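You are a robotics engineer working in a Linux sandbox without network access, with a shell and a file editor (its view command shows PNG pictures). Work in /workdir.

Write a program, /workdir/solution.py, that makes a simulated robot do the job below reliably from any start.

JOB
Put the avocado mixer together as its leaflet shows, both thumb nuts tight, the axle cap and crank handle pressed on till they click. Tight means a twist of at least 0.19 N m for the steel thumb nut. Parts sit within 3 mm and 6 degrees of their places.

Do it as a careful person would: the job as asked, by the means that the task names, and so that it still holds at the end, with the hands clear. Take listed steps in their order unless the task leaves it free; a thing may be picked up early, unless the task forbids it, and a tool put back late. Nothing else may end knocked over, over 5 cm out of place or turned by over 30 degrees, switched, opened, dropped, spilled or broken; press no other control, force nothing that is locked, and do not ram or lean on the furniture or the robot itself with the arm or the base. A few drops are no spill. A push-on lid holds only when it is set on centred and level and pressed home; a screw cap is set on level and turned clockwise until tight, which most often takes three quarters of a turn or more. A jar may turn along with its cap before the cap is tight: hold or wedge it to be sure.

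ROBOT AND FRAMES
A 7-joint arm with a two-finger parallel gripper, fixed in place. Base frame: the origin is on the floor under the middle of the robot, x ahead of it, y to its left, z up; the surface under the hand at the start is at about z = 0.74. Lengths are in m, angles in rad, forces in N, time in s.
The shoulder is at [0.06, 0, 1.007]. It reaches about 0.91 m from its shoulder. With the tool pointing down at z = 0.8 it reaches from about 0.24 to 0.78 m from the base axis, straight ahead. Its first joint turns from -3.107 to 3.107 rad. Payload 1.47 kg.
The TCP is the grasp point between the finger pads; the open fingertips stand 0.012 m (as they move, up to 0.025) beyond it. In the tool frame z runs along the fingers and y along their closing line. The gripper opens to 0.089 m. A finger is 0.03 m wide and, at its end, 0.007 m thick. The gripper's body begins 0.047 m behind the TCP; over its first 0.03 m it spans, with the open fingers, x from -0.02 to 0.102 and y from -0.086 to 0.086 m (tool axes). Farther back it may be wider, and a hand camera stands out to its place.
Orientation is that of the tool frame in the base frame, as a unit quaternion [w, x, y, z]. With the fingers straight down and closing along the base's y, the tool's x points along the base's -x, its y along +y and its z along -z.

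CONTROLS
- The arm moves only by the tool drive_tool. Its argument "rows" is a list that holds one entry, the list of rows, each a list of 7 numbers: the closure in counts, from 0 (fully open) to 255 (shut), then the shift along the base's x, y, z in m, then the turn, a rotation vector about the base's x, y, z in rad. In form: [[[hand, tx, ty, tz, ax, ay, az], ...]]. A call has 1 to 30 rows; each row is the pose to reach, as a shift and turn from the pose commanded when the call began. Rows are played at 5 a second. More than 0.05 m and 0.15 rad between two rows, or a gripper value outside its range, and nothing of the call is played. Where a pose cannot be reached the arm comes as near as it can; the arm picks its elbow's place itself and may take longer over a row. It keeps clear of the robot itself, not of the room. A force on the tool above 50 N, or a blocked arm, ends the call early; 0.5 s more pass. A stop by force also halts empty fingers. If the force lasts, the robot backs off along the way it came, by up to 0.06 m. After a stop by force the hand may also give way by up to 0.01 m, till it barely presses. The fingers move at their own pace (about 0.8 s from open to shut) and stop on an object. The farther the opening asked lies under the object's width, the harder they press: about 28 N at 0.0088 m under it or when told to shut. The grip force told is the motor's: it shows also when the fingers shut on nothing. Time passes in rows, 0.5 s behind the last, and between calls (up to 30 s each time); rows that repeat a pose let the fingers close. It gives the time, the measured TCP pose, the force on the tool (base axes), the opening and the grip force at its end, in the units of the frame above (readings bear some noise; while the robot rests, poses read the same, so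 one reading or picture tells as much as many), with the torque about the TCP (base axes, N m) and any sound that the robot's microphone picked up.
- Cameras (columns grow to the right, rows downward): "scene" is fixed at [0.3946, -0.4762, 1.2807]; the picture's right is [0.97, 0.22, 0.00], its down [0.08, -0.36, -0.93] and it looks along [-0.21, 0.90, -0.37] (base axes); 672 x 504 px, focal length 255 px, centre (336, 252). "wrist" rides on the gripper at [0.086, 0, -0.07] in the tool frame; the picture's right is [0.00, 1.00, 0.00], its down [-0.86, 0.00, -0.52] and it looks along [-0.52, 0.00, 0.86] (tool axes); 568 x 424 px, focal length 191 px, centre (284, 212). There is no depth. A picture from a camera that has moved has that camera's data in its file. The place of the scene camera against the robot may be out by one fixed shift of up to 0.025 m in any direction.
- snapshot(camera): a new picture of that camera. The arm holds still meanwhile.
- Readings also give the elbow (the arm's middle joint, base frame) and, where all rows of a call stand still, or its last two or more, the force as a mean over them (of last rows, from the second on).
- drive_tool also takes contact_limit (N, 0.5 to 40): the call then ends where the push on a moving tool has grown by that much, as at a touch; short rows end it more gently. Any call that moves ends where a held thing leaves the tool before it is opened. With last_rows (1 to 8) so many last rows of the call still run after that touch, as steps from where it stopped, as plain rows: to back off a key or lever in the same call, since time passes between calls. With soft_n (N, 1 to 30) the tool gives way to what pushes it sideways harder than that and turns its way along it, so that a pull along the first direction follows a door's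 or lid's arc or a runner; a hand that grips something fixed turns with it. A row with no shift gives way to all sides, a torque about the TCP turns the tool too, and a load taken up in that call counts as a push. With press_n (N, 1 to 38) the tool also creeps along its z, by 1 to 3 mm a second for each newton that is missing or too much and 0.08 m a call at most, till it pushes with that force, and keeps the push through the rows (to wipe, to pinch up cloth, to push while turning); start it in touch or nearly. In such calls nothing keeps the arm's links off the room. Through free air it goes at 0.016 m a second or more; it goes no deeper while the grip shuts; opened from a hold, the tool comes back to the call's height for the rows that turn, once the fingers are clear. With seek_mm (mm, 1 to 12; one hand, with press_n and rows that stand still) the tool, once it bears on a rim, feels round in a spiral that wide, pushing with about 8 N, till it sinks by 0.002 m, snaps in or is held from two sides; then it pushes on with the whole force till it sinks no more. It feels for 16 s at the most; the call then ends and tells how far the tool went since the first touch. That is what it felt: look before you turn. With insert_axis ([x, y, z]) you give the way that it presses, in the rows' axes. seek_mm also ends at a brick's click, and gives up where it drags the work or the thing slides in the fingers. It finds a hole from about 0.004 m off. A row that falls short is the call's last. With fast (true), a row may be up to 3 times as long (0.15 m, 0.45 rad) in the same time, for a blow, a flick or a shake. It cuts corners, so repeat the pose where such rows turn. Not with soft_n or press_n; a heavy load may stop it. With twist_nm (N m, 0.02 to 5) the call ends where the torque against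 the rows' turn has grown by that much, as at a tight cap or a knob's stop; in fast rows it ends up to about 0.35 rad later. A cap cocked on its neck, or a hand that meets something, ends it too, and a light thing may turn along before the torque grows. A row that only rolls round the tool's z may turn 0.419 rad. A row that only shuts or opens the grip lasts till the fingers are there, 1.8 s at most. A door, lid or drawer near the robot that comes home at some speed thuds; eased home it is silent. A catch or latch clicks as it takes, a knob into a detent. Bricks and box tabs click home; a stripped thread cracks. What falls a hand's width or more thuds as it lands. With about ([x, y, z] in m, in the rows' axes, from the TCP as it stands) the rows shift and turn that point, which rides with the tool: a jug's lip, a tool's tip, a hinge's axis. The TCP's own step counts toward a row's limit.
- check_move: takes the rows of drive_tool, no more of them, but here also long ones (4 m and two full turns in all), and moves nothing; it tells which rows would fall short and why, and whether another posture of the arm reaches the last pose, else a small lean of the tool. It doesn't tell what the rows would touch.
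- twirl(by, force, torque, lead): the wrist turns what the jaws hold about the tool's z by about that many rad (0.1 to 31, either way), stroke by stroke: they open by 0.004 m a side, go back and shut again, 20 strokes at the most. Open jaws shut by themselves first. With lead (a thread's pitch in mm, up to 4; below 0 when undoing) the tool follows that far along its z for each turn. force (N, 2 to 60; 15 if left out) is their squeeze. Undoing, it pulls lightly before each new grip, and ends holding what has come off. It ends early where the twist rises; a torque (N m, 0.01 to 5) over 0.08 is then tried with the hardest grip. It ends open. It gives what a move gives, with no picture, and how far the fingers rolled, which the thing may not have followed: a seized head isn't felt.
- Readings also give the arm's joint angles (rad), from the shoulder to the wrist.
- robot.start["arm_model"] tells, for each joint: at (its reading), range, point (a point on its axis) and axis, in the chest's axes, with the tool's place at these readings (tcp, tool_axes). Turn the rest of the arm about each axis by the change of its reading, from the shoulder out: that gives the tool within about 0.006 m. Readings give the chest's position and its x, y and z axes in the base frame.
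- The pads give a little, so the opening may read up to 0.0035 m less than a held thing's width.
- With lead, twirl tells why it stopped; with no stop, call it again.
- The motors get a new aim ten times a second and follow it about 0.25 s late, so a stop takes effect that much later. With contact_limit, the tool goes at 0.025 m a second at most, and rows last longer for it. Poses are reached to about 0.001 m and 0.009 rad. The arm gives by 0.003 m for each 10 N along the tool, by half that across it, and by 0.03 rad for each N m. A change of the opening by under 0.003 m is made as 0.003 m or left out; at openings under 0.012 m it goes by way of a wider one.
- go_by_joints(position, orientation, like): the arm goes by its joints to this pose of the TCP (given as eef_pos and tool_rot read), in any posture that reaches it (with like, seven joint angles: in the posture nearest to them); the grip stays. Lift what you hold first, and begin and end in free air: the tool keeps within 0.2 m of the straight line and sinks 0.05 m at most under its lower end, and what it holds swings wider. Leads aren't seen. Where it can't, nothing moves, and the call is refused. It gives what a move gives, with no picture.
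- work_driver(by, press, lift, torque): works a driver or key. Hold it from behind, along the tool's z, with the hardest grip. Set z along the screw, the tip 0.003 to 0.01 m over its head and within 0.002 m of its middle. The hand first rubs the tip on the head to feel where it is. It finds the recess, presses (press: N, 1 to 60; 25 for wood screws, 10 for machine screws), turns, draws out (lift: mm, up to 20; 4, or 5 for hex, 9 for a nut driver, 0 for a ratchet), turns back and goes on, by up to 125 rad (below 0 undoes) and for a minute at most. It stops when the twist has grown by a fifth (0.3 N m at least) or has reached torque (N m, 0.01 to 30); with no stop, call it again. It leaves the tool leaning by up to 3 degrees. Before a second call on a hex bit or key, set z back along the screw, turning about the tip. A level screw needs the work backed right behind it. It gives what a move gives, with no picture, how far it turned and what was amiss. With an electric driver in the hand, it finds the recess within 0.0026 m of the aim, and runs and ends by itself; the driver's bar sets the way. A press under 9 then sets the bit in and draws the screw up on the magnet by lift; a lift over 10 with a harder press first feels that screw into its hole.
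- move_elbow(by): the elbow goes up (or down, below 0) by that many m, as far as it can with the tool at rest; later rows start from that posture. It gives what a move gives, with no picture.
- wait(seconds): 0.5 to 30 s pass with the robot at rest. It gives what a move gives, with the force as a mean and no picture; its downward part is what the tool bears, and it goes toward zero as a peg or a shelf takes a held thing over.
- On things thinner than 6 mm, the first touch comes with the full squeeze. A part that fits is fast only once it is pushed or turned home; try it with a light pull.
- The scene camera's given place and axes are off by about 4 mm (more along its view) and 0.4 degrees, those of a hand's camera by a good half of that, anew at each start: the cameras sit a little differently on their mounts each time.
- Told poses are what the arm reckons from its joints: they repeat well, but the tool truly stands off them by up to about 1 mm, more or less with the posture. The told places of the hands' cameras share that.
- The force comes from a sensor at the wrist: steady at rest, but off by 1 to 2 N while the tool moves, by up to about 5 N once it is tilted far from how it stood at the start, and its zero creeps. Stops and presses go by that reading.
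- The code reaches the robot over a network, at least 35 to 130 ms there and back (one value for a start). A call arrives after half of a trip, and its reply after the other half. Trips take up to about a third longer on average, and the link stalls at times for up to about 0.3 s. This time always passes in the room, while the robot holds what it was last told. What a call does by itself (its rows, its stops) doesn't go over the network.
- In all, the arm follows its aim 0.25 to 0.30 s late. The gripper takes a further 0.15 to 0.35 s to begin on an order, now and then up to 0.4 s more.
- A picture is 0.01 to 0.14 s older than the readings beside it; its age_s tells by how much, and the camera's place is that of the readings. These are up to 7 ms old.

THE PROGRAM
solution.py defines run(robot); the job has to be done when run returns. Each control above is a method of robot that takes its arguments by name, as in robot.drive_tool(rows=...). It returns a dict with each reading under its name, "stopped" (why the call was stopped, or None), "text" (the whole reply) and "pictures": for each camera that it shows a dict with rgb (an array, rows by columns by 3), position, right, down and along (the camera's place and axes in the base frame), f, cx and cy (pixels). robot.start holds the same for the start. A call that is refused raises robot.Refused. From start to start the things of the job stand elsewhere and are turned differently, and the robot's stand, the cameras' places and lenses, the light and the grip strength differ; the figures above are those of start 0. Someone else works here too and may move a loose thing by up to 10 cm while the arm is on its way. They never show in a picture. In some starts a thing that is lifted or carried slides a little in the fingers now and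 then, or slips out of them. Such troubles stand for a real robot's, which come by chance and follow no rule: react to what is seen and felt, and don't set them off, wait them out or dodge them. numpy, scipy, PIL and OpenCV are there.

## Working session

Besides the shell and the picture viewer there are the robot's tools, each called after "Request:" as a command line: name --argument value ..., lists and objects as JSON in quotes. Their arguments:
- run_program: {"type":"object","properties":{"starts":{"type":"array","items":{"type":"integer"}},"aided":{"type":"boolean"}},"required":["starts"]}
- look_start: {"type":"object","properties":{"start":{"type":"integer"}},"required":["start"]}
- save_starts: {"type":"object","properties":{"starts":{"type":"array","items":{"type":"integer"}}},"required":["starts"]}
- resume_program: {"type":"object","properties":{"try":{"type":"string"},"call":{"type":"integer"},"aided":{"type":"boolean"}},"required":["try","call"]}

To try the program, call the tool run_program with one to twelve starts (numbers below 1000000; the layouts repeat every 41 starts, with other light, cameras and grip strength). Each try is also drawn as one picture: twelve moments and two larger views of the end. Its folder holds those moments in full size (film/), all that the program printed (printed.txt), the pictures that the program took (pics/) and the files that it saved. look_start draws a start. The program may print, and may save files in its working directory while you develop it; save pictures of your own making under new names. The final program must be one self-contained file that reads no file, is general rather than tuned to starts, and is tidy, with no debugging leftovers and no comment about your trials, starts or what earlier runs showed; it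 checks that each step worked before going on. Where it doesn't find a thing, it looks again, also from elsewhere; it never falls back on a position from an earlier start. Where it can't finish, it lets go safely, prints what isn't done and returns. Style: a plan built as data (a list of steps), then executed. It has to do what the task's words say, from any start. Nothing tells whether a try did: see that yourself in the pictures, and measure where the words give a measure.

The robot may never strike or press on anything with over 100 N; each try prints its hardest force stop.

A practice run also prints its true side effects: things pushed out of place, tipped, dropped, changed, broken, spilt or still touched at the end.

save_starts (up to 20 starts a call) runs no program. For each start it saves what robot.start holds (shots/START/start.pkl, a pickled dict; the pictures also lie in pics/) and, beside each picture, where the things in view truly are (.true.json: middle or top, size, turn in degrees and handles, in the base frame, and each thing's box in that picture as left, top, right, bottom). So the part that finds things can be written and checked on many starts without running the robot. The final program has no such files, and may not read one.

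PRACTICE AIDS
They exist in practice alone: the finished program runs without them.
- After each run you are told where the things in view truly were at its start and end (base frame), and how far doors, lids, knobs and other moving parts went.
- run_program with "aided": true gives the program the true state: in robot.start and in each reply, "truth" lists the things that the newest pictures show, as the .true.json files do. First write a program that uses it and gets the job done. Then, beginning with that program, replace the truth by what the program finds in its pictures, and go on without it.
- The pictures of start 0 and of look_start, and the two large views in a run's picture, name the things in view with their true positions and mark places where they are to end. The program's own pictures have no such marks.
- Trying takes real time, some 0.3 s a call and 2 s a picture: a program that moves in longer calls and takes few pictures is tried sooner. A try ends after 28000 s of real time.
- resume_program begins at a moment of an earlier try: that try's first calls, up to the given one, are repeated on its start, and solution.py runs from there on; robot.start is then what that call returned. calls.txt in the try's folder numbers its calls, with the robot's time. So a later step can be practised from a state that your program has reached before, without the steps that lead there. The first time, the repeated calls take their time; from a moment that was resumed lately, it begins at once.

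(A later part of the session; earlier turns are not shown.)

```bash
cd /workdir/dev; cat src/70_grasp.py src/50_bench.py
```

```text
# ---------------------------------------------------------------- choosing grasps

PAD = 15
HIT = 10
MILD = (0, 8, -8, 16, -16, 24, -24)
STEEP = MILD + (34, -34, 45, -45, 55, -55)
ANY_PITCH = STEEP + tuple(sign * pitch for pitch in (40, 50, 70, 90, 110, 125, 135, 145, 180) for sign in (1, -1))
MOST_LEAN = 58 * DEG


@dataclass
class Grasp:
    """A tool pose in a part's frame, and the middle of the contact there. Grasps of one kind differ only in their direction."""
    grip: Grip
    tool: Pose
    contact: np.ndarray
    kind: tuple

    @property
    def width(self):
        return self.grip.width * MM

    @property
    def opened(self):
        return min(self.width + 12 * MM, FULL_OPENING)

    @property
    def eased(self):
        return max(self.width + 7 * MM, 14 * MM)


def cheapest(options, surcharge, enough):
    """Of (cost, option) pairs, the (total, result) with the least total. surcharge gives an option's
    further cost and its result; it is called for the cheap ones first, until enough of them were possible."""
    best, possible = (np.inf, None), 0
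    for cost, option in sorted(options, key=lambda entry: entry[0]):
        if cost >= best[0] or possible >= enough:
            break
        extra, result = surcharge(option)
        possible += extra < np.inf
        if cost + extra < best[0]:
            best = cost + extra, result
    return best


def pad_places(grip, pitch):
    """Ways to lay the pads on a grip's line at that pitch: (cost, z at which the line meets the pads' end,
    place along that end, z of the contact's middle)."""
    low, high = grip.span
    way = np.sign(np.cos(pitch))
    drift = way * np.sin(pitch)
    for depth, along in itertools.product((0, 1.5, 4, 8, -4), (0, 7, -7, 13, -13)):
        first, last = max(0, -depth), min((PAD - np.sign(drift) * along) / max(abs(drift), 1e-9), high - low - depth)
        middle = (first + last) / 2
        aside = abs(along + drift * middle)
        if last - first >= 4 and aside < 11.5 and (depth >= 0 or not grip.wall):
            z = low + depth if way > 0 else high - depth
            yield 5 / (last - first) - 5 / (high - low) + (aside / PAD) ** 2 + 0.03 * abs(depth), z, along, z + way * middle


def grasps(part, grips, pitches):
    """(cost, grasp) for the ways to take a part with the fingers closing about level."""
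    for grip, pitch in itertools.product(grips, np.array(pitches) * DEG):
        frame, places = Pose(R=lying(*grip.frame)), list(pad_places(grip, pitch))
        up = (part.pose @ frame).R[2]
        level = bearing(up) + 90 * DEG if grip.closings == ALL_ROUND and np.hypot(*up[:2]) > 0.05 else 0
        for closing in np.array(grip.closings) * DEG + level:
            tool = pointing_down(np.zeros(3), closing + 90 * DEG, pitch).turned(grip.wall * DEG * unit(np.cross(UP, [*grip.at, 0])))
            skew = abs(tool.R[:, 1] @ up)
            if skew < np.sin(32 * DEG) and tool.axis @ up < -np.cos(MOST_LEAN):
                for cost, z, along, middle in places:
                    tip = np.array([along * MM, 0, fingertip(grip.width * MM)])
                    pose = frame @ tool.shifted(np.array([*grip.at, z]) * MM - tool.R @ tip)
                    kind = tuple(np.round(pose.inverse()([UP, -UP]).ravel(), 4))
                    cost += min(abs(pitch) / (12 * DEG), 3) + 2 * (tool.axis @ up + 1) + (0 if grip.wall else 10 * skew + abs(grip.at[0]) / 20)
                    yield cost, Grasp(grip, pose, frame(np.array([*grip.at, middle]) * MM), kind)


def fingers_pass(part, grasp):
    """Whether the fingers get straight down to a grasp without meeting the part itself."""
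    if grasp.grip.wall:
        return True
    fingers = grasp.tool(finger_skin(grasp.opened))
    points = np.vstack([grasp.tool(finger_skin(grasp.width + 4 * MM))] + [fingers + part.pose.R[2] * h * MM for h in (5, 11, 18, 26, 35)])
    points = points[np.linalg.norm(points - part.shape.middle, axis=1) < part.shape.size + 2 * MM]
    return not len(points) or part.shape.distance(points).min() > 0.9 * MM


def awkwardness(tool, skin, relief, lift):
    """What speaks against a tool pose from which the hand has to rise by lift; infinite if it is ruled out."""
    if not (reachable(tool) and reachable(tool.shifted(UP * lift))):
        return np.inf
    crowding = relief.crowding(np.vstack([tool(skin), forearm_skin(tool)]) - UP * MM)
    strain = float(ramp(stretch(tool.shifted(UP * lift)), ARM_REACH - 0.02, ARM_REACH) + 2 * ramp(standoff(tool), 0.24, ARM_NEAR)
                   + 2 * ramp(abs(wrist_turn(tool)), 2.0, WRIST_RANGE))
    return crowding + strain + 0.1 * abs(wrist_turn(tool)) if crowding < HIT else np.inf


class Planner:
    """Finds a grasp that suits a part both where it lies and where it is to go."""

    def __init__(self, bench):
        self.bench = bench

    def plan(self, part, grips, pitches, places, lift, any_turn):
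        """The best (grasp, tool pose at the destination), or None. places(grasp) lists (cost, tool pose) there.
        any_turn: it doesn't matter how the part is turned about its axis there."""
        relief, known = self.bench.relief(part), {}

        def surcharge(grasp):
            tool = part.pose @ grasp.tool
            if not reachable(tool) or (any_turn and known.get(grasp.kind, (0,))[0] == np.inf):
                return np.inf, None
            cost = awkwardness(tool, hand_skin(grasp.width, grasp.opened), relief, 0.035)
            if cost == np.inf or not fingers_pass(part, grasp):
                return np.inf, None
            cost += sum(3 for failed in part.failed if tool.angle_to(failed) < 25 * DEG)
            if not (any_turn and grasp.kind in known):
                skin = hand_skin(grasp.width, grasp.eased)
                known[grasp.kind] = cheapest(places(grasp), lambda there: (awkwardness(there, skin, relief, lift), there), 30)
            return cost + known[grasp.kind][0], (grasp, known[grasp.kind][1])

        best = cheapest(grasps(part, grips, pitches), surcharge, 60)
        log("   plan", part.name, len(pitches), "%.1f" % best[0], *(["pitch %.0f" % (np.arctan2(best[1][0].tool.R[2, 0], -best[1][0].tool.R[2, 2]) / DEG), best[1][0].grip.width, (best[1][0].contact / MM).round(1), "roll %.0f %.0f" % (wrist_turn(part.pose @ best[1][0].tool) / DEG, wrist_turn(best[1][1]) / DEG)] if best[1] else []))  #D
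        return best[1]

    def to_seat(self, part, seat, entry, pitches):
        """A plan to bring a part straight down on its seat, turned any way that its symmetry allows."""
        relief, skin = self.bench.relief(part), seat(part.bulk.skin)
        inward = -heading(azimuth(seat.p))
        lift = max(entry, *(relief.depth(relief.exact, skin + inward * gap) for gap in (0.02, 0.04, 0.06))) + 10 * MM
        seats = [seat @ upright(np.zeros(3), yaw) for yaw in np.arange(0, FULL - 0.01, part.period or 15 * DEG)]
        return self.plan(part, part.grips, pitches, lambda grasp: [(0, turned @ grasp.tool) for turned in seats], lift, not part.period)

    def free_spots(self, part, near):
        """Bare spots within easy reach, in various turns, on which a part can be set down: (cost, further cost
        of taking it up again aslant if it lies with its top along the spot's x, pose of the spot)."""
        room, places, relief = self.bench.room(part), WORLD.places(), self.bench.relief(part)
        spare = room - np.linalg.norm((part.bulk.corners - part.bulk.middle)[:, :2], axis=1).max()
        reach = np.linalg.norm((places - SHOULDER)[..., :2], axis=-1)
        cost = 3 * np.linalg.norm(places - flat(near), axis=-1) + 2 * ramp(spare, 0.06, 0.005) + 2 * ramp(reach, 0.6, 0.68)
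        cost[(spare < 5 * MM) | (reach < 0.36) | (reach > 0.68)] = np.inf
        aslant, skin, spots = pointing_down((0.02, 0, 0.03), HALF, 54 * DEG), hand_skin(40 * MM), []
        while len(spots) < 7 * 12 and cost.min() < np.inf:
            cell = np.unravel_index(np.argmin(cost), cost.shape)
            for yaw in np.arange(12) * 30 * DEG:
                spot = upright(at_height(places[cell], TABLE), yaw)
                spots.append((float(cost[cell]), min(awkwardness(spot @ aslant, skin, relief, 0.035), 20), spot))
            cost[WORLD.around(places[cell], 0.06)] = np.inf
        return spots

    @staticmethod
    def rests_on(part, grasp, spots, rest):
        """(cost, tool pose) for setting a grasped part on these spots in that way of lying, from a little height if need be."""
        turns = [turn(grasp.tool.R[:, 1] * sign * rest[1] * DEG) for sign in (1, -1)]
        if part.period > HEX or any(grasp.grip.frame):
            turns = [lying(*rest)]
        pose = Pose(R=min(turns, key=lambda rotation: rotation[2] @ grasp.tool.axis))
        standing = pose.tilt < 25 * DEG
        pose = pose.turned(UP * (0 if standing else -bearing(pose.axis)))
        tool = pose.shifted(-at_height(pose(part.shape.middle), pose(part.shape.corners)[:, 2].min())) @ grasp.tool
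        drop = max(0, 1.5 * MM - tool(hand_skin(grasp.width, grasp.opened))[:, 2].min())
        if drop > (7 if standing else 13) * MM or tool.axis[2] > -np.cos(MOST_LEAN) or abs(tool.R[2, 1]) > 0.35:
            return []
        return [(cost + 0.5 * drop / MM + (0 if standing else again), spot @ tool.shifted(UP * drop)) for cost, again, spot in spots]

    def to_table(self, part):
        """A plan to set a part down within easy reach, as upright as one move can make it."""
        spots = self.free_spots(part, part.middle)
        for rest in sorted(part.rests, key=lambda angles: np.hypot(*angles)):
            plan = self.plan(part, [*part.grips, *part.spare], ANY_PITCH,
                             lambda grasp: self.rests_on(part, grasp, spots, rest), 0.04, part.period <= HEX)
            if plan:
                return plan

    def out_of_hand(self, part, grasp, near):
        """A tool pose in which the part in the fingers can be set down, or None."""
        relief, skin, spots = self.bench.relief(), hand_skin(grasp.width, grasp.opened), self.free_spots(part, near)
        places = [(cost + np.hypot(*rest) / 20, tool) for rest in part.rests for cost, tool in self.rests_on(part, grasp, spots, rest)]
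        return cheapest(places, lambda tool: (awkwardness(tool, skin, relief, 0.04), tool), 30)[1]

    def to_press(self, point, opening):
        """A tool pose with the fingertips on a point, or None."""
        relief, skin, options = self.bench.relief(), hand_skin(opening), []
        for roll, pitch in itertools.product(range(-120, 121, 15), (0, 10, 20, 30)):
            tool = pointing_down(np.zeros(3), azimuth(point) + roll * DEG, pitch * DEG)
            options.append((pitch / 4, tool.shifted(point - tool((-PAD * MM if pitch else 0, 0, fingertip(opening))))))
        return cheapest(options, lambda tool: (awkwardness(tool.shifted(UP * 3 * MM), skin, relief, 0.03), tool), 40)[1]

    def to_screw(self, nut):
        """The first tool pose and the angle of the longest clockwise stroke that there is room for, or None."""
        relief, grip, strokes = self.bench.relief(nut), nut.grips[0], []
        skin, seat = hand_skin(grip.width * MM, (grip.width + 7) * MM), self.bench.stand.pose(nut.seat.p)
        for pitch in (0, 10, 20, 28, 36):
            tool = pointing_down(np.zeros(3), 0, pitch * DEG)
            tool = tool.shifted(UP * 4.5 * MM - tool((-min(pitch / 2.5, 11) * MM, 0, fingertip(grip.width * MM))))
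            tool = tool.shifted(UP * (4.5 * MM - tool(finger_skin(grip.width * MM))[:, 2].min()))
            tools = [upright(seat, azimuth(seat) + roll * DEG) @ tool for roll in range(130, -131, -5)]
            free = [reachable(pose.shifted(UP * 0.02)) and relief.depth(relief.near, pose(skin)) < 0 for pose in tools]
            for clear, run in itertools.groupby(range(len(tools)), free.__getitem__):
                run = list(run)
                if clear and len(run) > 6:
                    strokes.append((min(len(run), 16) - pitch / 4 + len(run) / 100, tools[run[0]], (len(run) - 1) * 5 * DEG))
        return max(strokes, key=lambda stroke: stroke[0])[1:] if strokes else None


# ---------------------------------------------------------------- bringing the stand within reach

EASY_REACH = 0.64
TRAIL = 0.21
PULL = 0.015


def post_of(pose, side):
    return pose(side * POST * MM * EX)


def overreach(pose):
    """How far the posts stand beyond easy reach; the farther one counts most."""
    return float(np.sort([max(0, radius(post_of(pose, side)) - EASY_REACH) for side in (1, -1)]) @ (0.4, 1))


def trailed(pose, side, shift):
    """The stand's pose after a short pull at one of its posts, which it follows like a trailer."""
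    axis = unit(TRAIL * side * pose.R[:, 0] + shift)
    return upright(post_of(pose, side) + shift - POST * MM * axis, bearing(side * axis))


def plan_pulls(bench):
    """The (side, direction) of the pulls that bring both posts as near as the room on the table allows."""
    start, room = bench.stand.pose, bench.room(bench.stand)
    outline = along_ring(bench.stand.shape.blocks[0].low, 8 * MM)[0]
    least = min(7 * MM, WORLD.read(room, start(outline)).min())
    beam = [(overreach(start), 0, start, [])]
    best = (overreach(start) - 8 * MM, [])
    for _ in range(20):
        grown = {}
        for (_, effort, pose, moves), side, angle in itertools.product(beam, (1, -1), np.arange(12) * 30 * DEG):
            new = trailed(pose, side, PULL * heading(angle))
            if radius(post_of(pose, side)) < 0.79 and WORLD.read(room, new(outline)).min() >= least:
                same = moves and moves[-1][0] == side and abs(wrap(moves[-1][1] - angle)) < 40 * DEG
                spent = effort + (0.7 if same else 3.5) * MM
                entry = (overreach(new) + spent, spent, new, moves + [(side, angle)])
                key = (*np.round(new.p[:2] / 0.009), round(new.yaw / (4 * DEG)))
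                grown[key] = min(grown.get(key, entry), entry, key=lambda option: option[0])
        beam = sorted(grown.values(), key=lambda option: option[0])[:50]
        if beam and beam[0][0] < best[0]:
            best = beam[0][0], beam[0][3]
    return best[1]


def pulling_pose(bench, side, shift):
    """A tool pose that holds a post for a pull, with the pads across the pull where the reach allows; or None."""
    post, relief, skin = post_of(bench.stand.pose, side), bench.relief(), hand_skin(30 * MM)
    options = []
    for roll, pitch in itertools.product(range(-105, 106, 15), (0, 10, 20, 30, 38)):
        tool = pointing_down(np.zeros(3), azimuth(post) + roll * DEG, pitch * DEG)
        tool = tool.shifted(post + UP * 0.13 - tool((-pitch / 3.5 * MM, 0, fingertip(8 * MM))))
        options.append((pitch / 15 + 2 * abs(heading(azimuth(post) + roll * DEG) @ unit(shift)), tool))
    return cheapest(options, lambda tool: (awkwardness(tool, skin, relief, 0.065) if reachable(tool.shifted(shift + UP * 0.065))
                                           else np.inf, tool), 40)[1]


# ---------------------------------------------------------------- what is known of the table

class Bench:
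    """The parts with their poses, and the lie of the land round them."""

    def __init__(self):
        self.parts = make_parts()
        self.stand = self.parts["stand"]
        self.top = self.bare = self.searched = np.ones((WORLD.side, WORLD.side), bool)
        self.ground = np.full(self.top.shape, TABLE, np.float32)

    def known(self, *skipped):
        return [part for part in self.parts.values() if part.pose and part not in skipped]

    def bulks(self, *skipped):
        return [(part.bulk, part.pose) for part in self.known(*skipped)]

    def screens(self, part):
        """The things that may hide some of a part."""
        return [(other.shape, other.pose) for other in self.known(part) if other.name != "bowl"]

    def relief(self, *skipped):
        return Relief(self.bulks(*skipped), self.ground)

    def note_table(self, views):
        """Limits the search for parts to the table top, a little overhang and what can be reached."""
        self.top = table_top(views)
        self.bare = sky(views, [], [0])[0] & self.top
        self.searched = (distance_to(self.top) < 0.03) & (distance_to(self.bare) < 0.075) & WORLD.around(SHOULDER, 0.89)

    def note_ground(self, views):
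        """Maps what is no part. Where the table shows neither bare nor under a part, there is at least a low rack."""
        standing = [(shape, pose) for shape, pose in self.bulks() if pose(shape.corners)[:, 2].min() < TABLE + 5 * MM]
        self.bare |= cv2.dilate(covered(standing), disc(4)).astype(bool) & self.top
        self.bare = cv2.morphologyEx(np.uint8(self.bare), cv2.MORPH_CLOSE, disc(2)) > 0
        self.ground = carve(views, self.bulks(), self.top)
        self.ground[self.top & ~self.bare & (self.ground < TABLE + RACK * MM)] = TABLE + RACK * MM

    def room(self, *skipped):
        """How far each cell lies from anything but bare table."""
        return distance_to(~self.bare | (covered(self.bulks(*skipped)) > 0))

    def clashes(self, part, pose):
        """Whether a part so posed would lie within another thing."""
        points = pose((part.shape.corners[::5] + part.shape.middle) / 2)
        inside = [shape.distance(other.inverse()(points)) < 1 * MM for shape, other in nearby(self.bulks(part), pose.p)]
        return bool(inside) and np.any(inside, 0).mean() > 0.3

    def levels(self, part, centre, reach):
        """The heights at which a part may rest near a point, each with the cells where it may."""
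        tops = self.relief(part).exact
        slack = disc(4)
        levels = {TABLE: self.searched & (cv2.erode(tops, slack) == TABLE)}
        for level in TABLE + np.array(part.levels) * MM:
            support = np.abs(tops - level) < 2 * MM if level != TABLE + RACK * MM else ~self.bare & (tops == TABLE)
            levels[level] = self.searched & (cv2.dilate(np.uint8(support), slack) > 0)
        wanted = WORLD.around(centre, reach)
        for spot in part.absent:
            wanted &= ~WORLD.around(spot, max(20 * MM, 0.7 * part.shape.size))
        return {level: cells & wanted for level, cells in levels.items() if level == TABLE or cells[wanted].any()}

    def search(self, part, views, centre, reach, spots=7):
        """The best (likeness, pose) of a part within reach of a point, clear of the other things."""
        found = matches(part, views, centre, reach, self.levels(part, centre, reach), self.screens(part), spots)
        return next((entry for entry in found if not self.clashes(part, entry[1])), (0, None))

    def over_stand(self, point):
        return self.stand.shape.distance(at_height(self.stand.pose.inverse()(point), 5 * MM)[None])[0] < 0

    def move_stand(self, pose):
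        """Notes a new pose of the stand, with all that is fitted to it."""
        pose = upright(at_height(pose.p, TABLE), pose.yaw)
        shift, self.stand.pose = pose @ self.stand.pose.inverse(), pose
        for part in self.known():
            if part.seat:
                part.pose = shift @ part.pose

    def guests(self, holder):
        return [part for part in self.parts.values() if part.home and part.home[0] == holder.name and not part.handled]

    def fill_holder(self, holder, views):
        """Turns a holder the way round in which its parts show in their places, and notes them there."""
        guests, options = self.guests(holder), []
        for pose in (holder.pose, holder.pose.turned(UP * HALF)):
            places = [upright(pose(np.array(guest.home[1]) * MM), pose.yaw) for guest in guests]
            fits = [agreement(guest.shape, place, best_views(views, place.p, 4), shifts=grid(3 * MM, 1 * MM)).max()
                    for guest, place in zip(guests, places)]
            options.append((sum(fits), pose, places))
        _, holder.pose, places = max(options, key=lambda option: option[0])
        for guest, place in zip(guests, places):
            guest.pose = place

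    def find_missing(self, views, centre, reach):
        for part in self.parts.values():
            if part.pose is None and (part.handled or not part.home):
                score, pose = self.search(part, views, centre, reach)
                if score > 0.08:
                    part.pose = pose
                    if self.guests(part):
                        self.fill_holder(part, views)
```

```bash
cd /workdir/dev; cat src/40_arm.py src/45_relief.py
```

```text
# ---------------------------------------------------------------- the arm

class Trouble(Exception):
    """Something did not go as planned; the step may be tried again."""


class OutOfReach(Trouble):
    """The arm could not follow a move in the posture that it is in."""


FULL_OPENING = 88.8 * MM
UPPER_ARM, FOREARM = 0.298, 0.351
ARM_NEAR, ARM_REACH = 0.16, 0.64
WRIST_RANGE = 2.7
CEILING = 1.15
DOWN_STIFFNESS, SIDE_STIFFNESS = 2400, 6700


def fingertip(opening):
    """How far the fingertips stand beyond the TCP."""
    return np.sqrt(0.054 ** 2 - (opening / 2 - 0.009) ** 2) - 0.0286


def hand_shape(opening):
    """The fingers and the gripper's body in the tool frame."""
    half, tip = opening / 2 / MM, fingertip(opening) / MM
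    blocks = box(-28, 28, -53, 53, -155, -47)
    for side in (1, -1):
        for thickness, z0, z1 in ((7, tip - 15, tip), (15, tip - 50, tip - 15), (46, tip - 85, tip - 42)):
            blocks += box(-15.5, 15.5, *sorted((side * half, side * (half + thickness))), z0, z1)
    return Shape(blocks, spacing=6)


def lean_of(tool):
    """The rotation that leans a tool from straight down, and its yaw before that."""
    lean = turn_between(-UP, tool.axis)
    return lean, bearing(lean.T @ tool.R[:, 0])


def wrist_turn(tool):
    return wrap(lean_of(tool)[1] - azimuth(tool.p))


def wrist_centre(tool):
    return tool.p - 0.247 * tool.axis - 0.076 * lean_of(tool)[0] @ heading(azimuth(tool.p))


def stretch(tool):
    return np.linalg.norm(wrist_centre(tool) - SHOULDER)


def standoff(tool):
    """How far the wrist stands out from the robot's body."""
    return (wrist_centre(tool) - SHOULDER) @ heading(azimuth(tool.p))


def forearm(wrist):
    """The direction from the wrist to the elbow, with the elbow up."""
    span, back = min(np.linalg.norm(wrist - SHOULDER), UPPER_ARM + FOREARM), unit(SHOULDER - wrist)
    bend = np.arccos(np.clip((span ** 2 + FOREARM ** 2 - UPPER_ARM ** 2) / (2 * span * FOREARM), -1, 1))
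    return turn(unit(np.cross(back, UP)) * bend) @ back


def wrist_suits(tool):
    """Whether the wrist stays well bent, so that it can't flip over, and the last joint within its range."""
    ahead, roll = -forearm(wrist_centre(tool)) @ tool.R, wrist_turn(tool)
    swing = wrap(bearing(ahead) - roll)
    return ahead[2] < np.cos(20 * DEG) and abs(swing) < 75 * DEG and max(abs(roll), abs(roll + swing)) < WRIST_RANGE


def reachable(tool):
    return stretch(tool) < ARM_REACH and standoff(tool) > ARM_NEAR and wrist_suits(tool)


def line(start, goal, step=0.045, swing=0.14):
    count = int(max(1, np.ceil(np.linalg.norm(goal.p - start.p) / step), np.ceil(start.angle_to(goal) / swing)))
    return [start.towards(goal, (i + 1) / count) for i in range(count)]


def through(poses, *limits):
    """Rows on straight lines from the first pose through the others."""
    return [row for a, b in zip(poses, poses[1:]) for row in line(a, b, *limits)]


def arc(start, goal):
    """Poses round the shoulder that keep the last joint within its range."""
    def polar(tool):
        return np.r_[azimuth(tool.p), radius(tool.p), tool.p[2], wrist_turn(tool),
                     turn_vector(lean_of(tool)[0]) @ turn(UP * azimuth(tool.p))]

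    a, b = polar(start), polar(goal)
    change = np.abs(b - a)
    count = int(max(1, np.ceil(np.linalg.norm(change[:3] * (max(a[1], b[1]), 1, 1)) / 0.044),
                    np.ceil((change[0] + change[3] + 1.5 * np.linalg.norm(change[4:])) / 0.14)))
    poses = []
    for az, r, z, roll, *lean in np.linspace(a, b, count + 1)[1:]:
        level = pointing_down(at_height(SHOULDER + r * heading(az), z), az + roll)
        poses.append(level.turned(turn(UP * az) @ lean))
    return poses


def within_reach(tool):
    """The pose, pushed out or drawn in as far as the reach asks."""
    outward = heading(azimuth(tool.p))
    tool = tool.shifted(max(0, ARM_NEAR - standoff(tool)) * outward)
    while stretch(tool) > ARM_REACH and radius(tool.p) > 0.3:
        tool = tool.shifted(-0.004 * outward)
    return tool


def climb(tool, height):
    """Poses straight up to that height, as far as the reach allows."""
    count = int(np.ceil(max(0, height - tool.p[2]) / 0.035))
    return [within_reach(tool.at(z)) for z in np.linspace(tool.p[2], height, count + 1)[1:]]


class Arm:
    """Drives the tool to absolute poses and keeps track of the pose last commanded."""

    def __init__(self, robot):
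        self.robot = robot
        self.closure = self.settled = self.clicks = self.held_width = 0
        self.read(robot.start)
        self.aim = self.here

    def read(self, reply):
        w, x, y, z = reply["tool_rot"]
        self.reply, self.stop = reply, str(reply.get("stopped") or "")
        self.here = Pose(reply["eef_pos"], Rotation.from_quat([x, y, z, w]).as_matrix())
        self.opening = reply["gripper_width"]
        self.force = np.array(reply.get("mean force", reply["wrist_force"]))
        self.torque = np.array(reply["ft_torque"])
        self.clicks += any(sound in str(reply.get("heard")) for sound in ("snap", "click"))
        return reply

    def play(self, poses, **options):
        """Plays poses as rows. Returns whether all of them were reached."""
        for first in range(0, len(poses), 30):
            chunk, start = poses[first:first + 30], self.aim
            rows = [[self.closure, *map(float, pose.p - start.p), *map(float, turn_vector(pose.R @ start.R.T))]
                    for pose in chunk]
            reply = self.read(self.robot.drive_tool(rows=[rows], **options))
            self.aim = chunk[-1]
            ended = bool(self.stop or "short by" in reply["text"] or "press_n" in options)
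            if ended:
                self.aim = self.stopped_at([start, *chunk]) if "row's line" in self.stop else self.here
                self.settled = 0
            self.check_grip()
            if ended:
                return False
        return True

    def check_grip(self):
        if self.held_width and "left the tool" in self.stop:
            self.opening = self.robot.wait(seconds=1.0)["gripper_width"]
        if self.opening < self.held_width - 2.5 * MM:
            self.held_width = 0
            raise Trouble("it slipped out of the fingers")

    def stopped_at(self, path):
        nearest = []
        for a, b in zip(path, path[1:]):
            way = np.r_[b.p - a.p, 0.05 * turn_vector(b.R @ a.R.T)]
            gone = np.r_[self.here.p - a.p, 0.05 * turn_vector(self.here.R @ a.R.T)]
            share = np.clip(gone @ way / max(way @ way, 1e-12), 0, 1)
            nearest.append((np.linalg.norm(gone - share * way), a.towards(b, share)))
        return min(nearest, key=lambda entry: entry[0])[1]

    def follow(self, poses):
        """A move through free air. Its end tells more of the commanded pose, which is in doubt after a stop."""
        if not self.play(poses):
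            if self.stop:
                raise Trouble(f"the arm was {self.stop}")
            if np.linalg.norm(self.here.p - poses[-1].p) > 4 * MM or self.here.angle_to(poses[-1]) > 0.05:
                raise OutOfReach("the arm did not get there")
        self.settled += 1
        slack = np.linalg.norm(self.here.p - self.aim.p) > 2 * MM or self.here.angle_to(self.aim) > 0.015
        self.aim = self.aim.towards(self.here, 0.7 if slack else max(0.12, 1 / (self.settled + 1)))

    def move(self, *poses):
        self.follow(through([self.aim, *poses]))

    def touch(self, goal, force, via=()):
        """Goes towards the goal until the push grows by that force. Returns whether it got there."""
        return self.play(through([self.aim, *via, goal], 5 * MM, 0.05), contact_limit=force)

    def lift(self, height):
        """Straight up, gently. Returns whether the hand came free."""
        goal = within_reach(self.aim.shifted(UP * height))
        return any(self.touch(goal, 12) or not self.stop for _ in range(3))

    def push(self, force, zero):
        """One step towards pressing down with that force and none to the side."""
        load = self.force - zero
        step = 0.8 * flat(load) / SIDE_STIFFNESS - UP * (force - load[2]) / DOWN_STIFFNESS
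        self.play([self.aim.shifted(step / 2)] + [self.aim.shifted(step)] * 4)

    def order_opening(self, opening):
        """The fingers will go to that opening with the next move."""
        self.closure = int(np.clip(round((89.5 * MM - opening) / (0.353 * MM)), 0, 255))
        self.opening, self.held_width = opening, 0

    def set_opening(self, opening):
        self.order_opening(opening)
        self.play([self.aim])

    def rest(self, seconds=0.5):
        self.read(self.robot.wait(seconds=seconds))
        return self.force

    def unwind(self, angle):
        """Rolls the hand away from the end of the last joint's range."""
        last = self.reply["joint angles"][6]
        if abs(last) > 2:
            self.play(line(self.aim, self.aim.turned(-self.aim.axis * np.sign(last) * angle)))

    def reset_posture(self):
        """Rises high over the table and takes the usual posture there."""
        for _ in range(6):
            if self.play(through([self.aim, *climb(self.aim, CEILING)])):
                outward = azimuth(self.aim.p)
                goal = pointing_down(at_height(SHOULDER + 0.42 * heading(outward), CEILING), outward)
                self.read(self.robot.go_by_joints(position=goal.p.tolist(), like=[outward, -0.4, 0, 1.8, 0, 2.2, 0],
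                                                  orientation=np.roll(Rotation.from_matrix(goal.R).as_quat(), 1).tolist()))
                self.aim, self.settled = self.here, 0
                return self.check_grip()
            self.unwind(0.3)

    def raise_elbow(self):
        if abs(self.reply["joint angles"][2]) > 0.5:
            try:
                self.read(self.robot.move_elbow(by=0.2))
            except self.robot.Refused:
                pass


# ---------------------------------------------------------------- room for the hand

def disc(r):
    return cv2.getStructuringElement(cv2.MORPH_ELLIPSE, (2 * r + 1, 2 * r + 1))


def box_skin(x0, x1, y0, y1, z0, z1, spacing):
    """Points all over a box's faces."""
    ticks = [np.linspace(a, b, int(np.ceil(abs(b - a) / spacing)) + 1) for a, b in ((x0, x1), (y0, y1), (z0, z1))]
    points = np.stack(np.meshgrid(*ticks), -1).reshape(-1, 3)
    return points[((points == (x0, y0, z0)) | (points == (x1, y1, z1))).any(1)] * MM


BODY_SKIN = np.vstack([box_skin(-29, 29, -54, 54, -120, -47, 9), box_skin(28, 112, -17, 17, -112, -64, 9),
                       box_skin(-60, -28, -22, 22, -130, -83, 11), box_skin(-40, 40, -40, 40, -290, -120, 16)])


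@functools.lru_cache(maxsize=100)
def finger_skin(opening):
    half, tip = opening / 2 / MM, fingertip(opening) / MM
    sections = ((0, 7, tip - 15, tip, 3.8), (0, 15, tip - 50, tip - 15, 5), (0, 32, tip - 62, tip - 45, 8),
                (0, 48, tip - 88, tip - 62, 8))
    return np.vstack([box_skin(-15, 15, side * (half + a), side * (half + b), z0, z1, spacing)
                      for side in (1, -1) for a, b, z0, z1, spacing in sections])


def hand_skin(*openings):
    return np.vstack([BODY_SKIN, *map(finger_skin, openings)])


def forearm_skin(tool):
    """Points under the wrist and the forearm, with the elbow up."""
    wrist = wrist_centre(tool)
    side = unit(np.cross(SHOULDER - wrist, UP))
    spine = wrist + np.arange(-0.03, 0.26, 0.03)[:, None] * forearm(wrist)
    return np.vstack([spine + 0.055 * (np.sin(a) * side - np.cos(a) * UP) for a in (-1.2, -0.6, 0, 0.6, 1.2)])


def footprint(corners):
    return cv2.convexHull(WORLD.cells(corners)[:, ::-1])


def distance_to(mask):
    return cv2.distanceTransform(np.uint8(mask == 0), cv2.DIST_L2, 5) * WORLD.step


def covered(things):
    mask = np.zeros((WORLD.side, WORLD.side), np.uint8)
    for shape, pose in things:
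        for block in shape.blocks:
            cv2.fillConvexPoly(mask, footprint(pose(np.vstack([block.low, block.high]))), 1)
    return mask


def sky(views, things, levels):
    """For each level, the cells through which some view sees bare table or one of the things."""
    empty = np.zeros((len(levels), WORLD.side, WORLD.side), bool)
    for view in views:
        bare = np.uint8(view.colours["table"] > 128) | cv2.dilate(view.outline(things), disc(2))
        bare = cv2.morphologyEx(bare * view.clear, cv2.MORPH_OPEN, disc(2))
        near = WORLD.nearness(view) > 0.65 ** -2
        for layer, level in zip(empty, levels):
            layer |= near & (WORLD.project(view, bare, TABLE + level) > 0)
    return empty


def table_top(views):
    """The cells within the outline of the blue table."""
    blue = cv2.morphologyEx(np.uint8(WORLD.shares(views, "table", [TABLE])[0] > 0.5), cv2.MORPH_OPEN, disc(3))
    _, labels, stats, _ = cv2.connectedComponentsWithStats(blue)
    areas = stats[1:, cv2.CC_STAT_AREA]
    top = np.zeros_like(blue)
    if len(areas):
        pieces = np.isin(labels, 1 + np.flatnonzero(areas > 0.1 * areas.max()))
        cv2.fillConvexPoly(top, cv2.convexHull(cv2.findNonZero(np.uint8(pieces))), 1)
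    return top > 0


def depth_behind(mask):
    """How far each cell of a mask lies behind the mask's edge, as seen from the robot."""
    half = WORLD.side // 2
    polar = cv2.warpPolar(np.uint8(mask), (half, 1440), (half, half), half, cv2.WARP_FILL_OUTLIERS)
    steps = np.arange(half, dtype=np.float32)
    runs = steps - np.maximum.accumulate(np.where(polar > 0, 0, steps), 1)
    return WORLD.step * cv2.warpPolar(runs, mask.shape, (half, half), half, cv2.WARP_INVERSE_MAP | cv2.WARP_FILL_OUTLIERS)


def carve(views, things, top):
    """The heights of all that isn't among the things. What hides the table behind it is taken to lean back."""
    levels = np.array([0, 8, 16, 28, 45, 65, 90, 120, 160, 210, 270]) * MM
    heights, solid = np.zeros(top.shape, np.float32), top
    for empty, level in zip(sky(views, things, levels[:-1]), levels[1:]):
        solid = solid & ~empty
        heights[solid] = level
    heights = cv2.morphologyEx(heights, cv2.MORPH_OPEN, disc(1))
    return TABLE + np.minimum(heights, np.maximum(0.065, 1.8 * depth_behind(heights > 0)))


class Relief:
    """The heights of all that stands on the table: of the known things exactly, and of everything grown by two margins."""

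    def __init__(self, things, ground):
        self.exact = np.full_like(ground, TABLE)
        tops = [pose(np.vstack([block.low, block.high])) for shape, pose in things for block in shape.blocks]
        for corners in sorted(tops, key=lambda points: points[:, 2].max()):
            cv2.fillConvexPoly(self.exact, footprint(corners), float(corners[:, 2].max()))
        self.near = np.maximum(cv2.dilate(self.exact, disc(2)), ground)
        self.wide = cv2.dilate(self.near, disc(7))
        self.ground = ground

    @staticmethod
    def depth(layer, points):
        """How far the deepest of the points lies under a layer's top."""
        return float((WORLD.read(layer, points) - points[:, 2]).max())

    def crowding(self, points):
        """Zero for points in the clear, about one for points close to something, ten or more where they hit it."""
        depths = [self.depth(layer, points) / MM for layer in (self.exact, self.ground, self.near, self.wide)]
        return float(np.clip(np.array(depths) / (1, 10, 4, 20), 0, (5, 6, 1.5, 1)) @ (10, 1, 1, 1))
```

```bash
cd /workdir/dev; cat src/35_finder.py; cat devrun.py sm.py rl.py ed.py build.py
```

```text
# ---------------------------------------------------------------- finding parts

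class Chart:
    """A square grid of cells over the table; the first index runs along x."""

    def __init__(self, centre, reach, step):
        self.step, self.side = step, 2 * int(reach / step) + 1
        self.corner = flat(centre) - step * (self.side // 2) * (EX + EY)

    def cells(self, points):
        return np.round((points[..., :2] - self.corner[:2]) / self.step).clip(0, self.side - 1).astype(np.int32)

    def places(self):
        ticks = np.arange(self.side, dtype=np.float32) * self.step
        return self.corner.astype(np.float32) + np.stack(np.meshgrid(ticks, ticks, 0, indexing="ij"), -1)[:, :, 0]

    def around(self, centre, reach):
        mask = np.zeros((self.side, self.side), np.uint8)
        return cv2.circle(mask, self.cells(centre)[::-1].tolist(), round(reach / self.step), 1, -1) > 0

    def read(self, layer, points):
        cells = self.cells(points)
        return layer[cells[..., 0], cells[..., 1]]

    def project(self, view, image, z):
        """An image of a view as it falls on the level z."""
        lens = np.array([[view.f, 0, view.centre[0]], [0, view.f, view.centre[1]], [0, 0, 1]])
        plane = np.array([EY * self.step, EX * self.step, at_height(self.corner, z) - view.pose.p]).T
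        return cv2.warpPerspective(image, lens @ view.pose.R.T @ plane, (self.side, self.side),
                                   flags=cv2.INTER_LINEAR | cv2.WARP_INVERSE_MAP)

    def nearness(self, view):
        """A weight for each cell that grows with the size at which the view shows it."""
        rays = self.places() + (UP * TABLE - view.pose.p).astype(np.float32)
        return (rays @ view.pose.axis.astype(np.float32) > 0) / np.square(rays).sum(-1)

    def shares(self, views, colour, levels):
        """For each level, how much the views that see a cell show that colour there."""
        sums = np.zeros((len(levels), self.side, self.side, 2), np.float32)
        for view in views:
            weight = self.nearness(view)[..., None]
            image = np.dstack([view.colours[colour] * view.clear, 255 * view.clear])
            for layer, z in zip(sums, levels):
                layer += weight * self.project(view, image, z)
        return sums[..., 0] / (sums[..., 1] + 1e-3)


WORLD = Chart(SHOULDER, 0.98, 2 * MM)


def probes(shape, rotation, step):
    """For a shape that lies so turned on the level zero: its pose, points inside it and points just beside it."""
    corners = shape.corners @ rotation.T
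    low, high = corners.min(0), corners.max(0)
    ticks = [np.arange(low[i] - 3 * step, high[i] + 3 * step, step / 2) for i in (0, 1)]
    levels = low[2] + np.arange(1, np.clip(round((high[2] - low[2]) / step), 1, 14) + 1) * step - step / 2
    lattice = np.stack(np.meshgrid(*ticks, levels, indexing="ij"), -1)
    distance = shape.distance(lattice.reshape(-1, 3) @ rotation).reshape(lattice.shape[:-1])
    beside = (distance > 0.8 * step) & (distance < 2.2 * step) & (distance.min(2, keepdims=True) > 0.8 * step)
    inside = lattice[distance < max(-0.3 * step, distance.min() / 2)]
    anchor = at_height(inside[np.argmin(np.linalg.norm(inside - np.median(inside, 0), axis=1))], low[2])
    chance = np.random.default_rng(0)
    return Pose(-anchor, rotation), *(chance.permutation(points)[:60] - anchor for points in (inside, lattice[beside]))


def guesses(part, views, centre, reach, levels):
    """Rough poses of a part within reach of a point, the likeliest first, by where the views show its colour.
    levels holds, for each height at which it may rest, the cells of the world where it may."""
    step = float(np.clip(part.shape.size / 14, 2 * MM if reach < 0.05 else 3 * MM, 6 * MM))
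    layouts = [probes(part.shape, lying(*rest), step) for rest in part.rests]
    everything = np.vstack([points for _, *both in layouts for points in both])
    chart = Chart(centre, reach + np.hypot(*everything[:, :2].T).max() + 3 * step, step)
    depth = int((everything[:, 2].max() + max(levels) - min(levels)) / step) + 2
    volume = chart.shares(views, part.colour, min(levels) + step * (np.arange(depth) + 0.5))
    places = chart.places()
    searched = {level: chart.around(centre, reach) & WORLD.read(cells, places) for level, cells in levels.items()}
    found = []
    for (rest, inside, beside), level in itertools.product(layouts, levels):
        lift = round((level - min(levels)) / step)
        axial = inside[np.argmin(np.hypot(*inside[:, :2].T))]
        cells = np.flatnonzero(searched[level] & (volume[lift + int(axial[2] / step)] > 0.25))
        spots = places.reshape(-1, 3)[cells]
        span = FULL if 0.1 < rest.tilt < 3 else part.period if part.period > HEX else 1e-3
        for yaw in np.arange(0, span if len(cells) else 0, min(20 * DEG, 2 * step / part.shape.size)):
            scores = 0
            for sign, points in ((1, inside), (-1, beside)):
                i, j, k = np.round(points @ turn(UP * yaw).T / step - (0, 0, 0.5)).astype(int).T
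                scores += sign * volume.ravel()[cells[:, None] + ((k + lift) * chart.side + i) * chart.side + j].mean(1)
            for _ in range(5):
                best = np.argmax(scores)
                found.append((float(scores[best]), upright(at_height(spots[best], level), yaw) @ rest))
                scores[np.linalg.norm(spots - spots[best], axis=1) < 0.02] = -1
    return sorted((entry for entry in found if entry[0] > 0.1), key=lambda entry: -entry[0])


def alike(part, a, b, distance, angle):
    """Whether two poses of a part are about the same, its symmetry aside."""
    between = a.inverse() @ b
    return (np.linalg.norm(a(part.shape.middle) - b(part.shape.middle)) < distance and between.tilt < angle
            and (part.period <= HEX or abs(wrap(between.yaw, part.period)) < angle))


def distinct(part, ranked, spots):
    """The best guesses at so many spots, with two at the most for each way of lying there."""
    groups = []
    for score, pose in ranked:
        group = next((group for group in groups if alike(part, pose, group[0], 0.9 * part.shape.size + 5 * MM, FULL)), None)
        if group is None and len(groups) < spots and score > 0.5 * ranked[0][0]:
            groups.append([pose])
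        elif group and score > 0.3 * ranked[0][0]:
            kin = [other for other in group if np.allclose(other.R[2], pose.R[2])]
            if len(kin) < 2 and not any(alike(part, pose, other, 0.4 * part.shape.size, 50 * DEG) for other in kin):
                group.append(pose)
    return [pose for group in groups for pose in group]


def best_views(views, point, count):
    seeing = [view for view in views if view.open_to(point[None])[0]]
    return sorted(seeing, key=lambda view: np.linalg.norm(view.pose.p - point))[:count]


def filling(part, pose, views):
    """How much more of the part's colour, and less of the table's, the views show within its outline than round it."""
    sums = np.full((2, 3), 1e-9)
    for view in views:
        inside = view.outline([(part.shape, pose)])
        width = max(2, round(5 * MM * view.f / np.linalg.norm(pose.p - view.pose.p)))
        for row, mask in zip(sums, (inside, cv2.dilate(inside, np.ones((2 * width + 1,) * 2, np.uint8)) - inside)):
            shown = (mask & view.clear) > 0
            row += view.colours[part.colour][shown].sum(), view.colours["table"][shown].sum(), 255 * shown.sum()
    own, table = sums[0, :2] / sums[0, 2] - sums[1, :2] / sums[1, 2]
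    return float(np.sqrt(max(own, 0) * (0.35 + 0.65 * max(-table, 0))))


def likeness(part, pose, views, others):
    """How well a pose fits the views in edges and colour; parts are more often found the way they come."""
    usual = abs(pose.tilt - np.hypot(*part.rests[0]) * DEG) < 10 * DEG
    return agreement(part.shape, pose, views, others) * filling(part, pose, views) * (1 if usual else 0.93)


def is_bar(part):
    return part.period == FULL and part.shape.size > 0.1


def settle(part, pose, views, others):
    """Pulls a rough pose of a resting part onto the edges."""
    lean = 8 if 0.1 < pose.tilt < 3 else 2 if part.period == FULL else 0.01
    spin = 12 if part.period > HEX or lean == 8 else 0.01
    reach = min(0.4 * part.shape.size, 0.4 * part.shape.height + 3 * MM, 32 * MM)
    if is_bar(part):
        pose = slide(part.shape, [pose], views, np.vstack([grid(6 * MM, 3 * MM) + x * MM * pose.R[:, 0] for x in range(-100, 101, 10)]), others)
    pose = slide(part.shape, [pose], views, grid(reach, min(reach / 4, 3 * MM)), others)
    return refine(part.shape, pose, views, (4, 4, min(lean, 1), lean, lean, spin), others, reaches=(4, 3, 2, 1.5))


def lying(roll, pitch):
    return turn(EY * pitch * DEG) @ turn(EX * roll * DEG)


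def best_phase(part, pose, views, others):
    """Turns a hexagonal part to where its corners show, and slides or turns a bar to where its holes do."""
    if part.period == HEX:
        turns = [pose.turned(pose.axis * angle * DEG) for angle in range(-30, 30, 5)]
        return slide(part.shape, turns, views, grid(0.6 * MM, 0.3 * MM), others)
    if is_bar(part):
        shifts = np.arange(-40, 40, 0.7)[:, None] * MM * pose.R[:, 0]
        return slide(part.shape, [pose, pose.turned(pose.axis * HALF)], views, shifts, others)
    return pose


def measure(part, pose, views, others, levels):
    """The exact pose of a resting part; one that seems to stand flat is taken to do so."""
    shape, spin = part.shape, 5 if part.period else 0.01
    pose = refine(shape, pose, views, (2, 2, 2, 5, 5, spin), others, axes=pose.R)
    pose = best_phase(part, pose, views, others)
    pose = refine(shape, pose, views, (1, 1, 1, 3, 3, spin), others, axes=pose.R, reaches=(2, 1.5, 1.5))
    if abs(pose.axis[2]) < np.cos(8 * DEG):
        return pose
    level = pose.turned(turn_vector(turn_between(pose.axis, UP * np.sign(pose.axis[2]))), pose(shape.middle))
    lowest = level(shape.corners)[:, 2].min()
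    level = level.shifted(UP * (min(levels, key=lambda z: abs(z - lowest)) - lowest))
    level = refine(shape, level, views, (2, 2, 0.001, 0.001, 0.001, spin), others, reaches=(2, 1.5, 1.5))
    return level if agreement(shape, level, views, others) > 0.9 * agreement(shape, pose, views, others) else pose


def matches(part, views, centre, reach, levels, others, spots):
    """Poses of a part that fit the views, as (likeness, pose), the best first."""
    found = []
    for pose in distinct(part, guesses(part, views, centre, reach, levels), spots):
        chosen = best_views(views, pose(part.shape.middle), 3)
        if chosen:
            pose = settle(part, pose, chosen, nearby(others, pose.p))
            found.append((likeness(part, pose, chosen, nearby(others, pose.p)), pose))
    return sorted(found, key=lambda entry: -entry[0])


def nearby(things, point):
    return [(shape, pose) for shape, pose in things if np.linalg.norm(pose(shape.middle) - point) < shape.size + 0.06]
import pickle,os,time,sys
import re
SEEN={'text','time_s','eef_pos','tool_rot','wrist_force','ft_torque','gripper_width','gripper_force','joint angles','elbow',"joints allow a turn about the tool's z of",'chest position','chest axes','truth','pictures','taken','mean force'}
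SHOTS=open('shots.pkl','wb')
STOP=None
LOG=open('log.txt','w',buffering=1)
DEV={'calls':0,'truth':[],'t':0,'robot':None}
TN={'stand':'mixer stand','bowl':'mixer bowl','paddle':'mashing paddle','bushing':'brass bushing','first sleeve':'spacer sleeve','second sleeve':'spacer sleeve','first nut':'steel thumb nut','second nut':'steel thumb nut','cap':'axle cap','handle':'crank handle'}
def log(*a):
    print(*a,file=LOG)
    if 'TROUBLE' in str(a[0]): print('[%s c%d]'%(DEV.get('part'),DEV['calls']),*[str(x)[:90] for x in a])
def _wrap(robot):
    for name in ('drive_tool','snapshot','wait','move_elbow','go_by_joints'):
        def f(*a,_f=getattr(robot,name),_n=name,**k):
            DEV['calls']+=1; r=_f(*a,**k); DEV['t']=r.get('time_s',DEV['t'])
            if _n=='snapshot': DEV['truth']=r.get('truth',[]); DEV['pics']=DEV.get('pics',0)+1
            if _n=='snapshot': pickle.dump((DEV['pics'],DEV['calls'],DEV['truth']),SHOTS); SHOTS.flush()
            for key in r:
                if key not in SEEN and not key.startswith('stopped'): log('     >>',DEV['calls'],key,str(r[key])[:100])
            if r.get('stopped') and not any(w in r['stopped'] for w in('as much as was asked','torque grew')): log('     >>',DEV['calls'],r['stopped'][:160])
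            return r
        setattr(robot,name,f)
def dev_err(part,pose):
    tr=[t for t in DEV['truth'] if t['name']==TN.get(part.name,part.name)]
    if not tr or pose is None: return ''
    c=pose(part.shape.corners); c=(c.min(0)+c.max(0))/2
    t=min(tr,key=lambda t:np.linalg.norm(c-t['centre']))
    return 'ERR %s tilt %.0f/%s'%(((c-t['centre'])/MM).round(1),pose.tilt/DEG,t.get('tilt'))+(' dyaw %.1f'%(wrap(pose.yaw-t['yaw']*DEG,part.period)/DEG) if part.period else '')
def _after(cls,name,fn):
    old=getattr(cls,name)
    def f(self,*a,**k):
        r=old(self,*a,**k); fn(self,r,*a); return r
    setattr(cls,name,f)
_after(Eye,'locate',lambda s,r,p:log('   located c%d p%d'%(DEV['calls'],DEV['pics']),p.middle.round(3),'r %.2f fit %.2f'%(radius(p.middle),p.fit),dev_err(p,p.pose)))
_after(Eye,'check_hold',lambda s,r:log('   in hand c%d p%d'%(DEV['calls'],DEV['pics']),dev_err(s.pilot.part,s.arm.here@s.pilot.hold)))
_after(Eye,'seated',lambda s,r,p,seat,v,*_:log('   seat c%d p%d'%(DEV['calls'],DEV['pics']),dev_err(p,seat),'stand',dev_err(s.bench.stand,s.bench.stand.pose)))
_after(Eye,'calibrate',lambda s,r:log('calibration',(s.correction.p/MM).round(2),(turn_vector(s.correction.R)/MM).round(1),'missing',[p.name for p in s.bench.parts.values() if not p.pose]))
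def _raw(p): return p and (p.p,p.R)
def _pose(r): return r and Pose(*r)
def dev_step(F,left):
    DEV['part']=left[0].part; B=F.bench; k=len(PLAN)-len(left)
    log('== %d %s call %d t=%.0f cpu=%.0f'%(k,left[0].part,DEV['calls'],DEV['t'],time.process_time()))
    if 'maps' not in DEV: DEV['maps']=1; np.savez_compressed('maps.npz',top=B.top,bare=B.bare,searched=B.searched,ground=B.ground)
    pickle.dump(dict(k=k,calls=DEV['calls'],pics=DEV.get('pics',0),t=DEV['t'],corr=_raw(F.eye.correction),direction=F.eye.direction,closure=F.arm.closure,aim=_raw(F.arm.aim),
        parts={n:(_raw(p.pose),_raw(p.seat),p.handled,p.fit,p.last_seen) for n,p in B.parts.items()}),open(f'state{k}.pkl','wb'))
    if STOP is not None and k>=STOP: raise SystemExit
def dev_resume(F,left):
    robot=F.arm.robot; _wrap(robot)
    if robot.start['time_s']<1: return False
    import glob
    S=[(pickle.load(open(f,'rb')),f) for f in sorted(glob.glob('/workdir/runs/*/state*.pkl'),key=os.path.getmtime) if int(f.split('/')[3][:3])>17]
    S=[(s,f) for s,f in S if abs(s['t']-robot.start['time_s'])<.35 and np.linalg.norm(s['aim'][0]-F.arm.here.p)<.004]
    s,f=S[-1]; B=F.bench; M=np.load(os.path.dirname(f)+'/maps.npz')
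    B.top,B.bare,B.searched,B.ground=(M[k] for k in('top','bare','searched','ground'))
    for n,(po,se,h,fit,ls) in s['parts'].items():
        p=B.parts[n]; p.pose,p.seat,p.handled,p.fit,p.last_seen=_pose(po),_pose(se),h,fit,ls
    F.eye.correction,F.eye.direction,F.arm.closure,F.arm.aim=_pose(s['corr']),s['direction'],s['closure'],_pose(s['aim'])
    DEV.update(calls=s['calls'],pics=s['pics'],t=s['t']); del left[:s['k']]; log('resumed',f); return True
def dev_end(F):
    import resource
    print('t=%.0f calls=%d cpu=%.0f mem=%dM'%(DEV['t'],DEV['calls'],time.process_time(),resource.getrusage(0).ru_maxrss/1024))
# compact summary of a run's logs: python sm.py 022 [starts]
import sys,glob,re
import numpy as np
for d in sorted(glob.glob(f'/workdir/runs/{sys.argv[1]}_start*'),key=lambda d:int(d.split('start')[1])):
    if len(sys.argv)>2 and d.split('start')[1] not in sys.argv[2:]: continue
    L=open(d+'/log.txt').read().split('\n'); print('#####',d.split('/')[-1]); head='prep'; shown=None; n=0; gaps=0
    for i,l in enumerate(L):
        s=l.strip(); show=False
        if s.startswith('=='): head=' '.join(s.split()[1:-2]); gaps=0; n=0
        if s.startswith('gap'): gaps+=1; show=gaps>1 or (L[i+1].strip().split() or [''])[0] in('gap','twist','seek')
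        if s.startswith(('TROUBLE','seek','tighten','not at','twist','NOTE')) or (s.startswith('>>') and 'out of reach, approached as far as the arm can row 1' not in s and 'heard snap' not in s): show=True
        if s.startswith('calibration') and 'missing []' not in s: show=True
        if s.startswith('press') and not L[i+1].strip().startswith(('press','>>')): show=True
        m=re.search(r'ERR \[([^\]]*)\]',s)
        if m and np.abs([float(x) for x in m.group(1).split()]).max()>2.6: show=True
        if s.startswith('located') and float(s.split('fit ')[1][:4])<.36: show=True
        if s.startswith('stand jump') and float(s.split()[2])>2 and head!='prep': show=True
        if s.startswith('plan') and 'pitch' in s and abs(float(s.split('pitch ')[1].split()[0]))>20: show=True
        if s.startswith('seated?'):
            a,b=map(float,s.split()[1:3]); show=a<.33 or b>1.1*a or float(s.split()[-1])>3.5
        if s.startswith('hold'):
            a,b=map(float,s.split()[1:3]); show=a<.3 or b>1.06*a
        if show:
            n+=1
            if n>12: continue
            if shown!=head: print(' ['+head+']'); shown=head
            print('   ',re.sub(r'\s+',' ',s)[:125])
# helpers for looking at a run's pictures: pic(run,n) is the n-th snapshot (p-number in the log)
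from tf import *
def files(run): return [f[:-4] for f in sorted(glob.glob(f'/workdir/runs/{run}/pics/*wrist.png'),key=lambda f:int(f.split('/')[-1].split('_')[0]))]
def state(run,k):
    s=pickle.load(open(f'/workdir/runs/{run}/state{k}.pkl','rb')); B=Bench(); M=np.load(f'/workdir/runs/{run}/maps.npz')
    B.top,B.bare,B.searched,B.ground=(M[k] for k in('top','bare','searched','ground'))
    P=lambda r:r and Pose(*r)
    for n,(po,se,h,fit,ls) in s['parts'].items():
        p=B.parts[n]; p.pose,p.seat,p.handled,p.fit,p.last_seen=P(po),P(se),h,fit,ls
    return B,P(s['corr']),s
def view(run,n,corr=Pose(),op=.03,extra=(),first=0):
    fs=files(run); p=load(fs[n-first-(0 if fs[0].split('/')[-1].startswith('000') else 1)]); t=View(p).told@MOUNT.inverse()
    v=View(p,corr,[(hand_shape(op),t),*extra]); v.tool=t; return v
def room_pic(B,extra=()):
    im=np.zeros(B.top.shape+(3,),np.uint8); im[B.top]=(70,70,70); im[B.bare]=(90,120,200); im[B.ground>TABLE+.001]=(200,120,60); im[B.ground>TABLE+.03]=(255,60,60)
    im[covered(B.bulks())>0]=(60,200,60)
    for r in (.25,.64,.7,.8): cv2.circle(im,WORLD.cells(SHOULDER)[::-1].tolist(),int(r/WORLD.step),(255,255,255),1)
    return im[420:,420:][::-1,::-1]
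def shots(run):
    f=open(f'/workdir/runs/{run}/shots.pkl','rb'); out={}
    while True:
        try: p,c,t=pickle.load(f); out[p]=(c,t)
        except EOFError: return out
def sub(f,a,b,n=1):
    f='/workdir/dev/'+(f if '.' in f else [g for g in __import__('glob').glob('src/*.py',root_dir='/workdir/dev') if f in g][0])
    s=open(f).read(); assert s.count(a)>=1,(f,a); assert n==0 or s.count(a)==1,('many',f,a); open(f,'w').write(s.replace(a,b))
def between(f,a,b,new):
    f='/workdir/dev/'+(f if '.' in f else [g for g in __import__('glob').glob('src/*.py',root_dir='/workdir/dev') if f in g][0])
    s=open(f).read(); i=s.index(a); j=s.index(b,i+1) if b else len(s); open(f,'w').write(s[:i]+new+s[j:])
import glob,sys,os,re
os.chdir('/workdir/dev')
src=''.join(open(f).read() for f in sorted(glob.glob('src/*.py')))
if '--final' in sys.argv:
    out=''.join(re.sub(r'  #F$','',l.rstrip('\n'))+'\n' for l in src.splitlines(True) if not l.rstrip().endswith('#D'))
else:
    out=''.join(l for l in src.splitlines(True) if not l.rstrip().endswith('#F'))+'\n\n'+open('devrun.py').read()+'\n'+'\n'.join(a if '=' in a else open(a).read() for a in sys.argv[1:])+'\n'
compile(out,'solution.py','exec')
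open('../solution.py','w').write(out)
```

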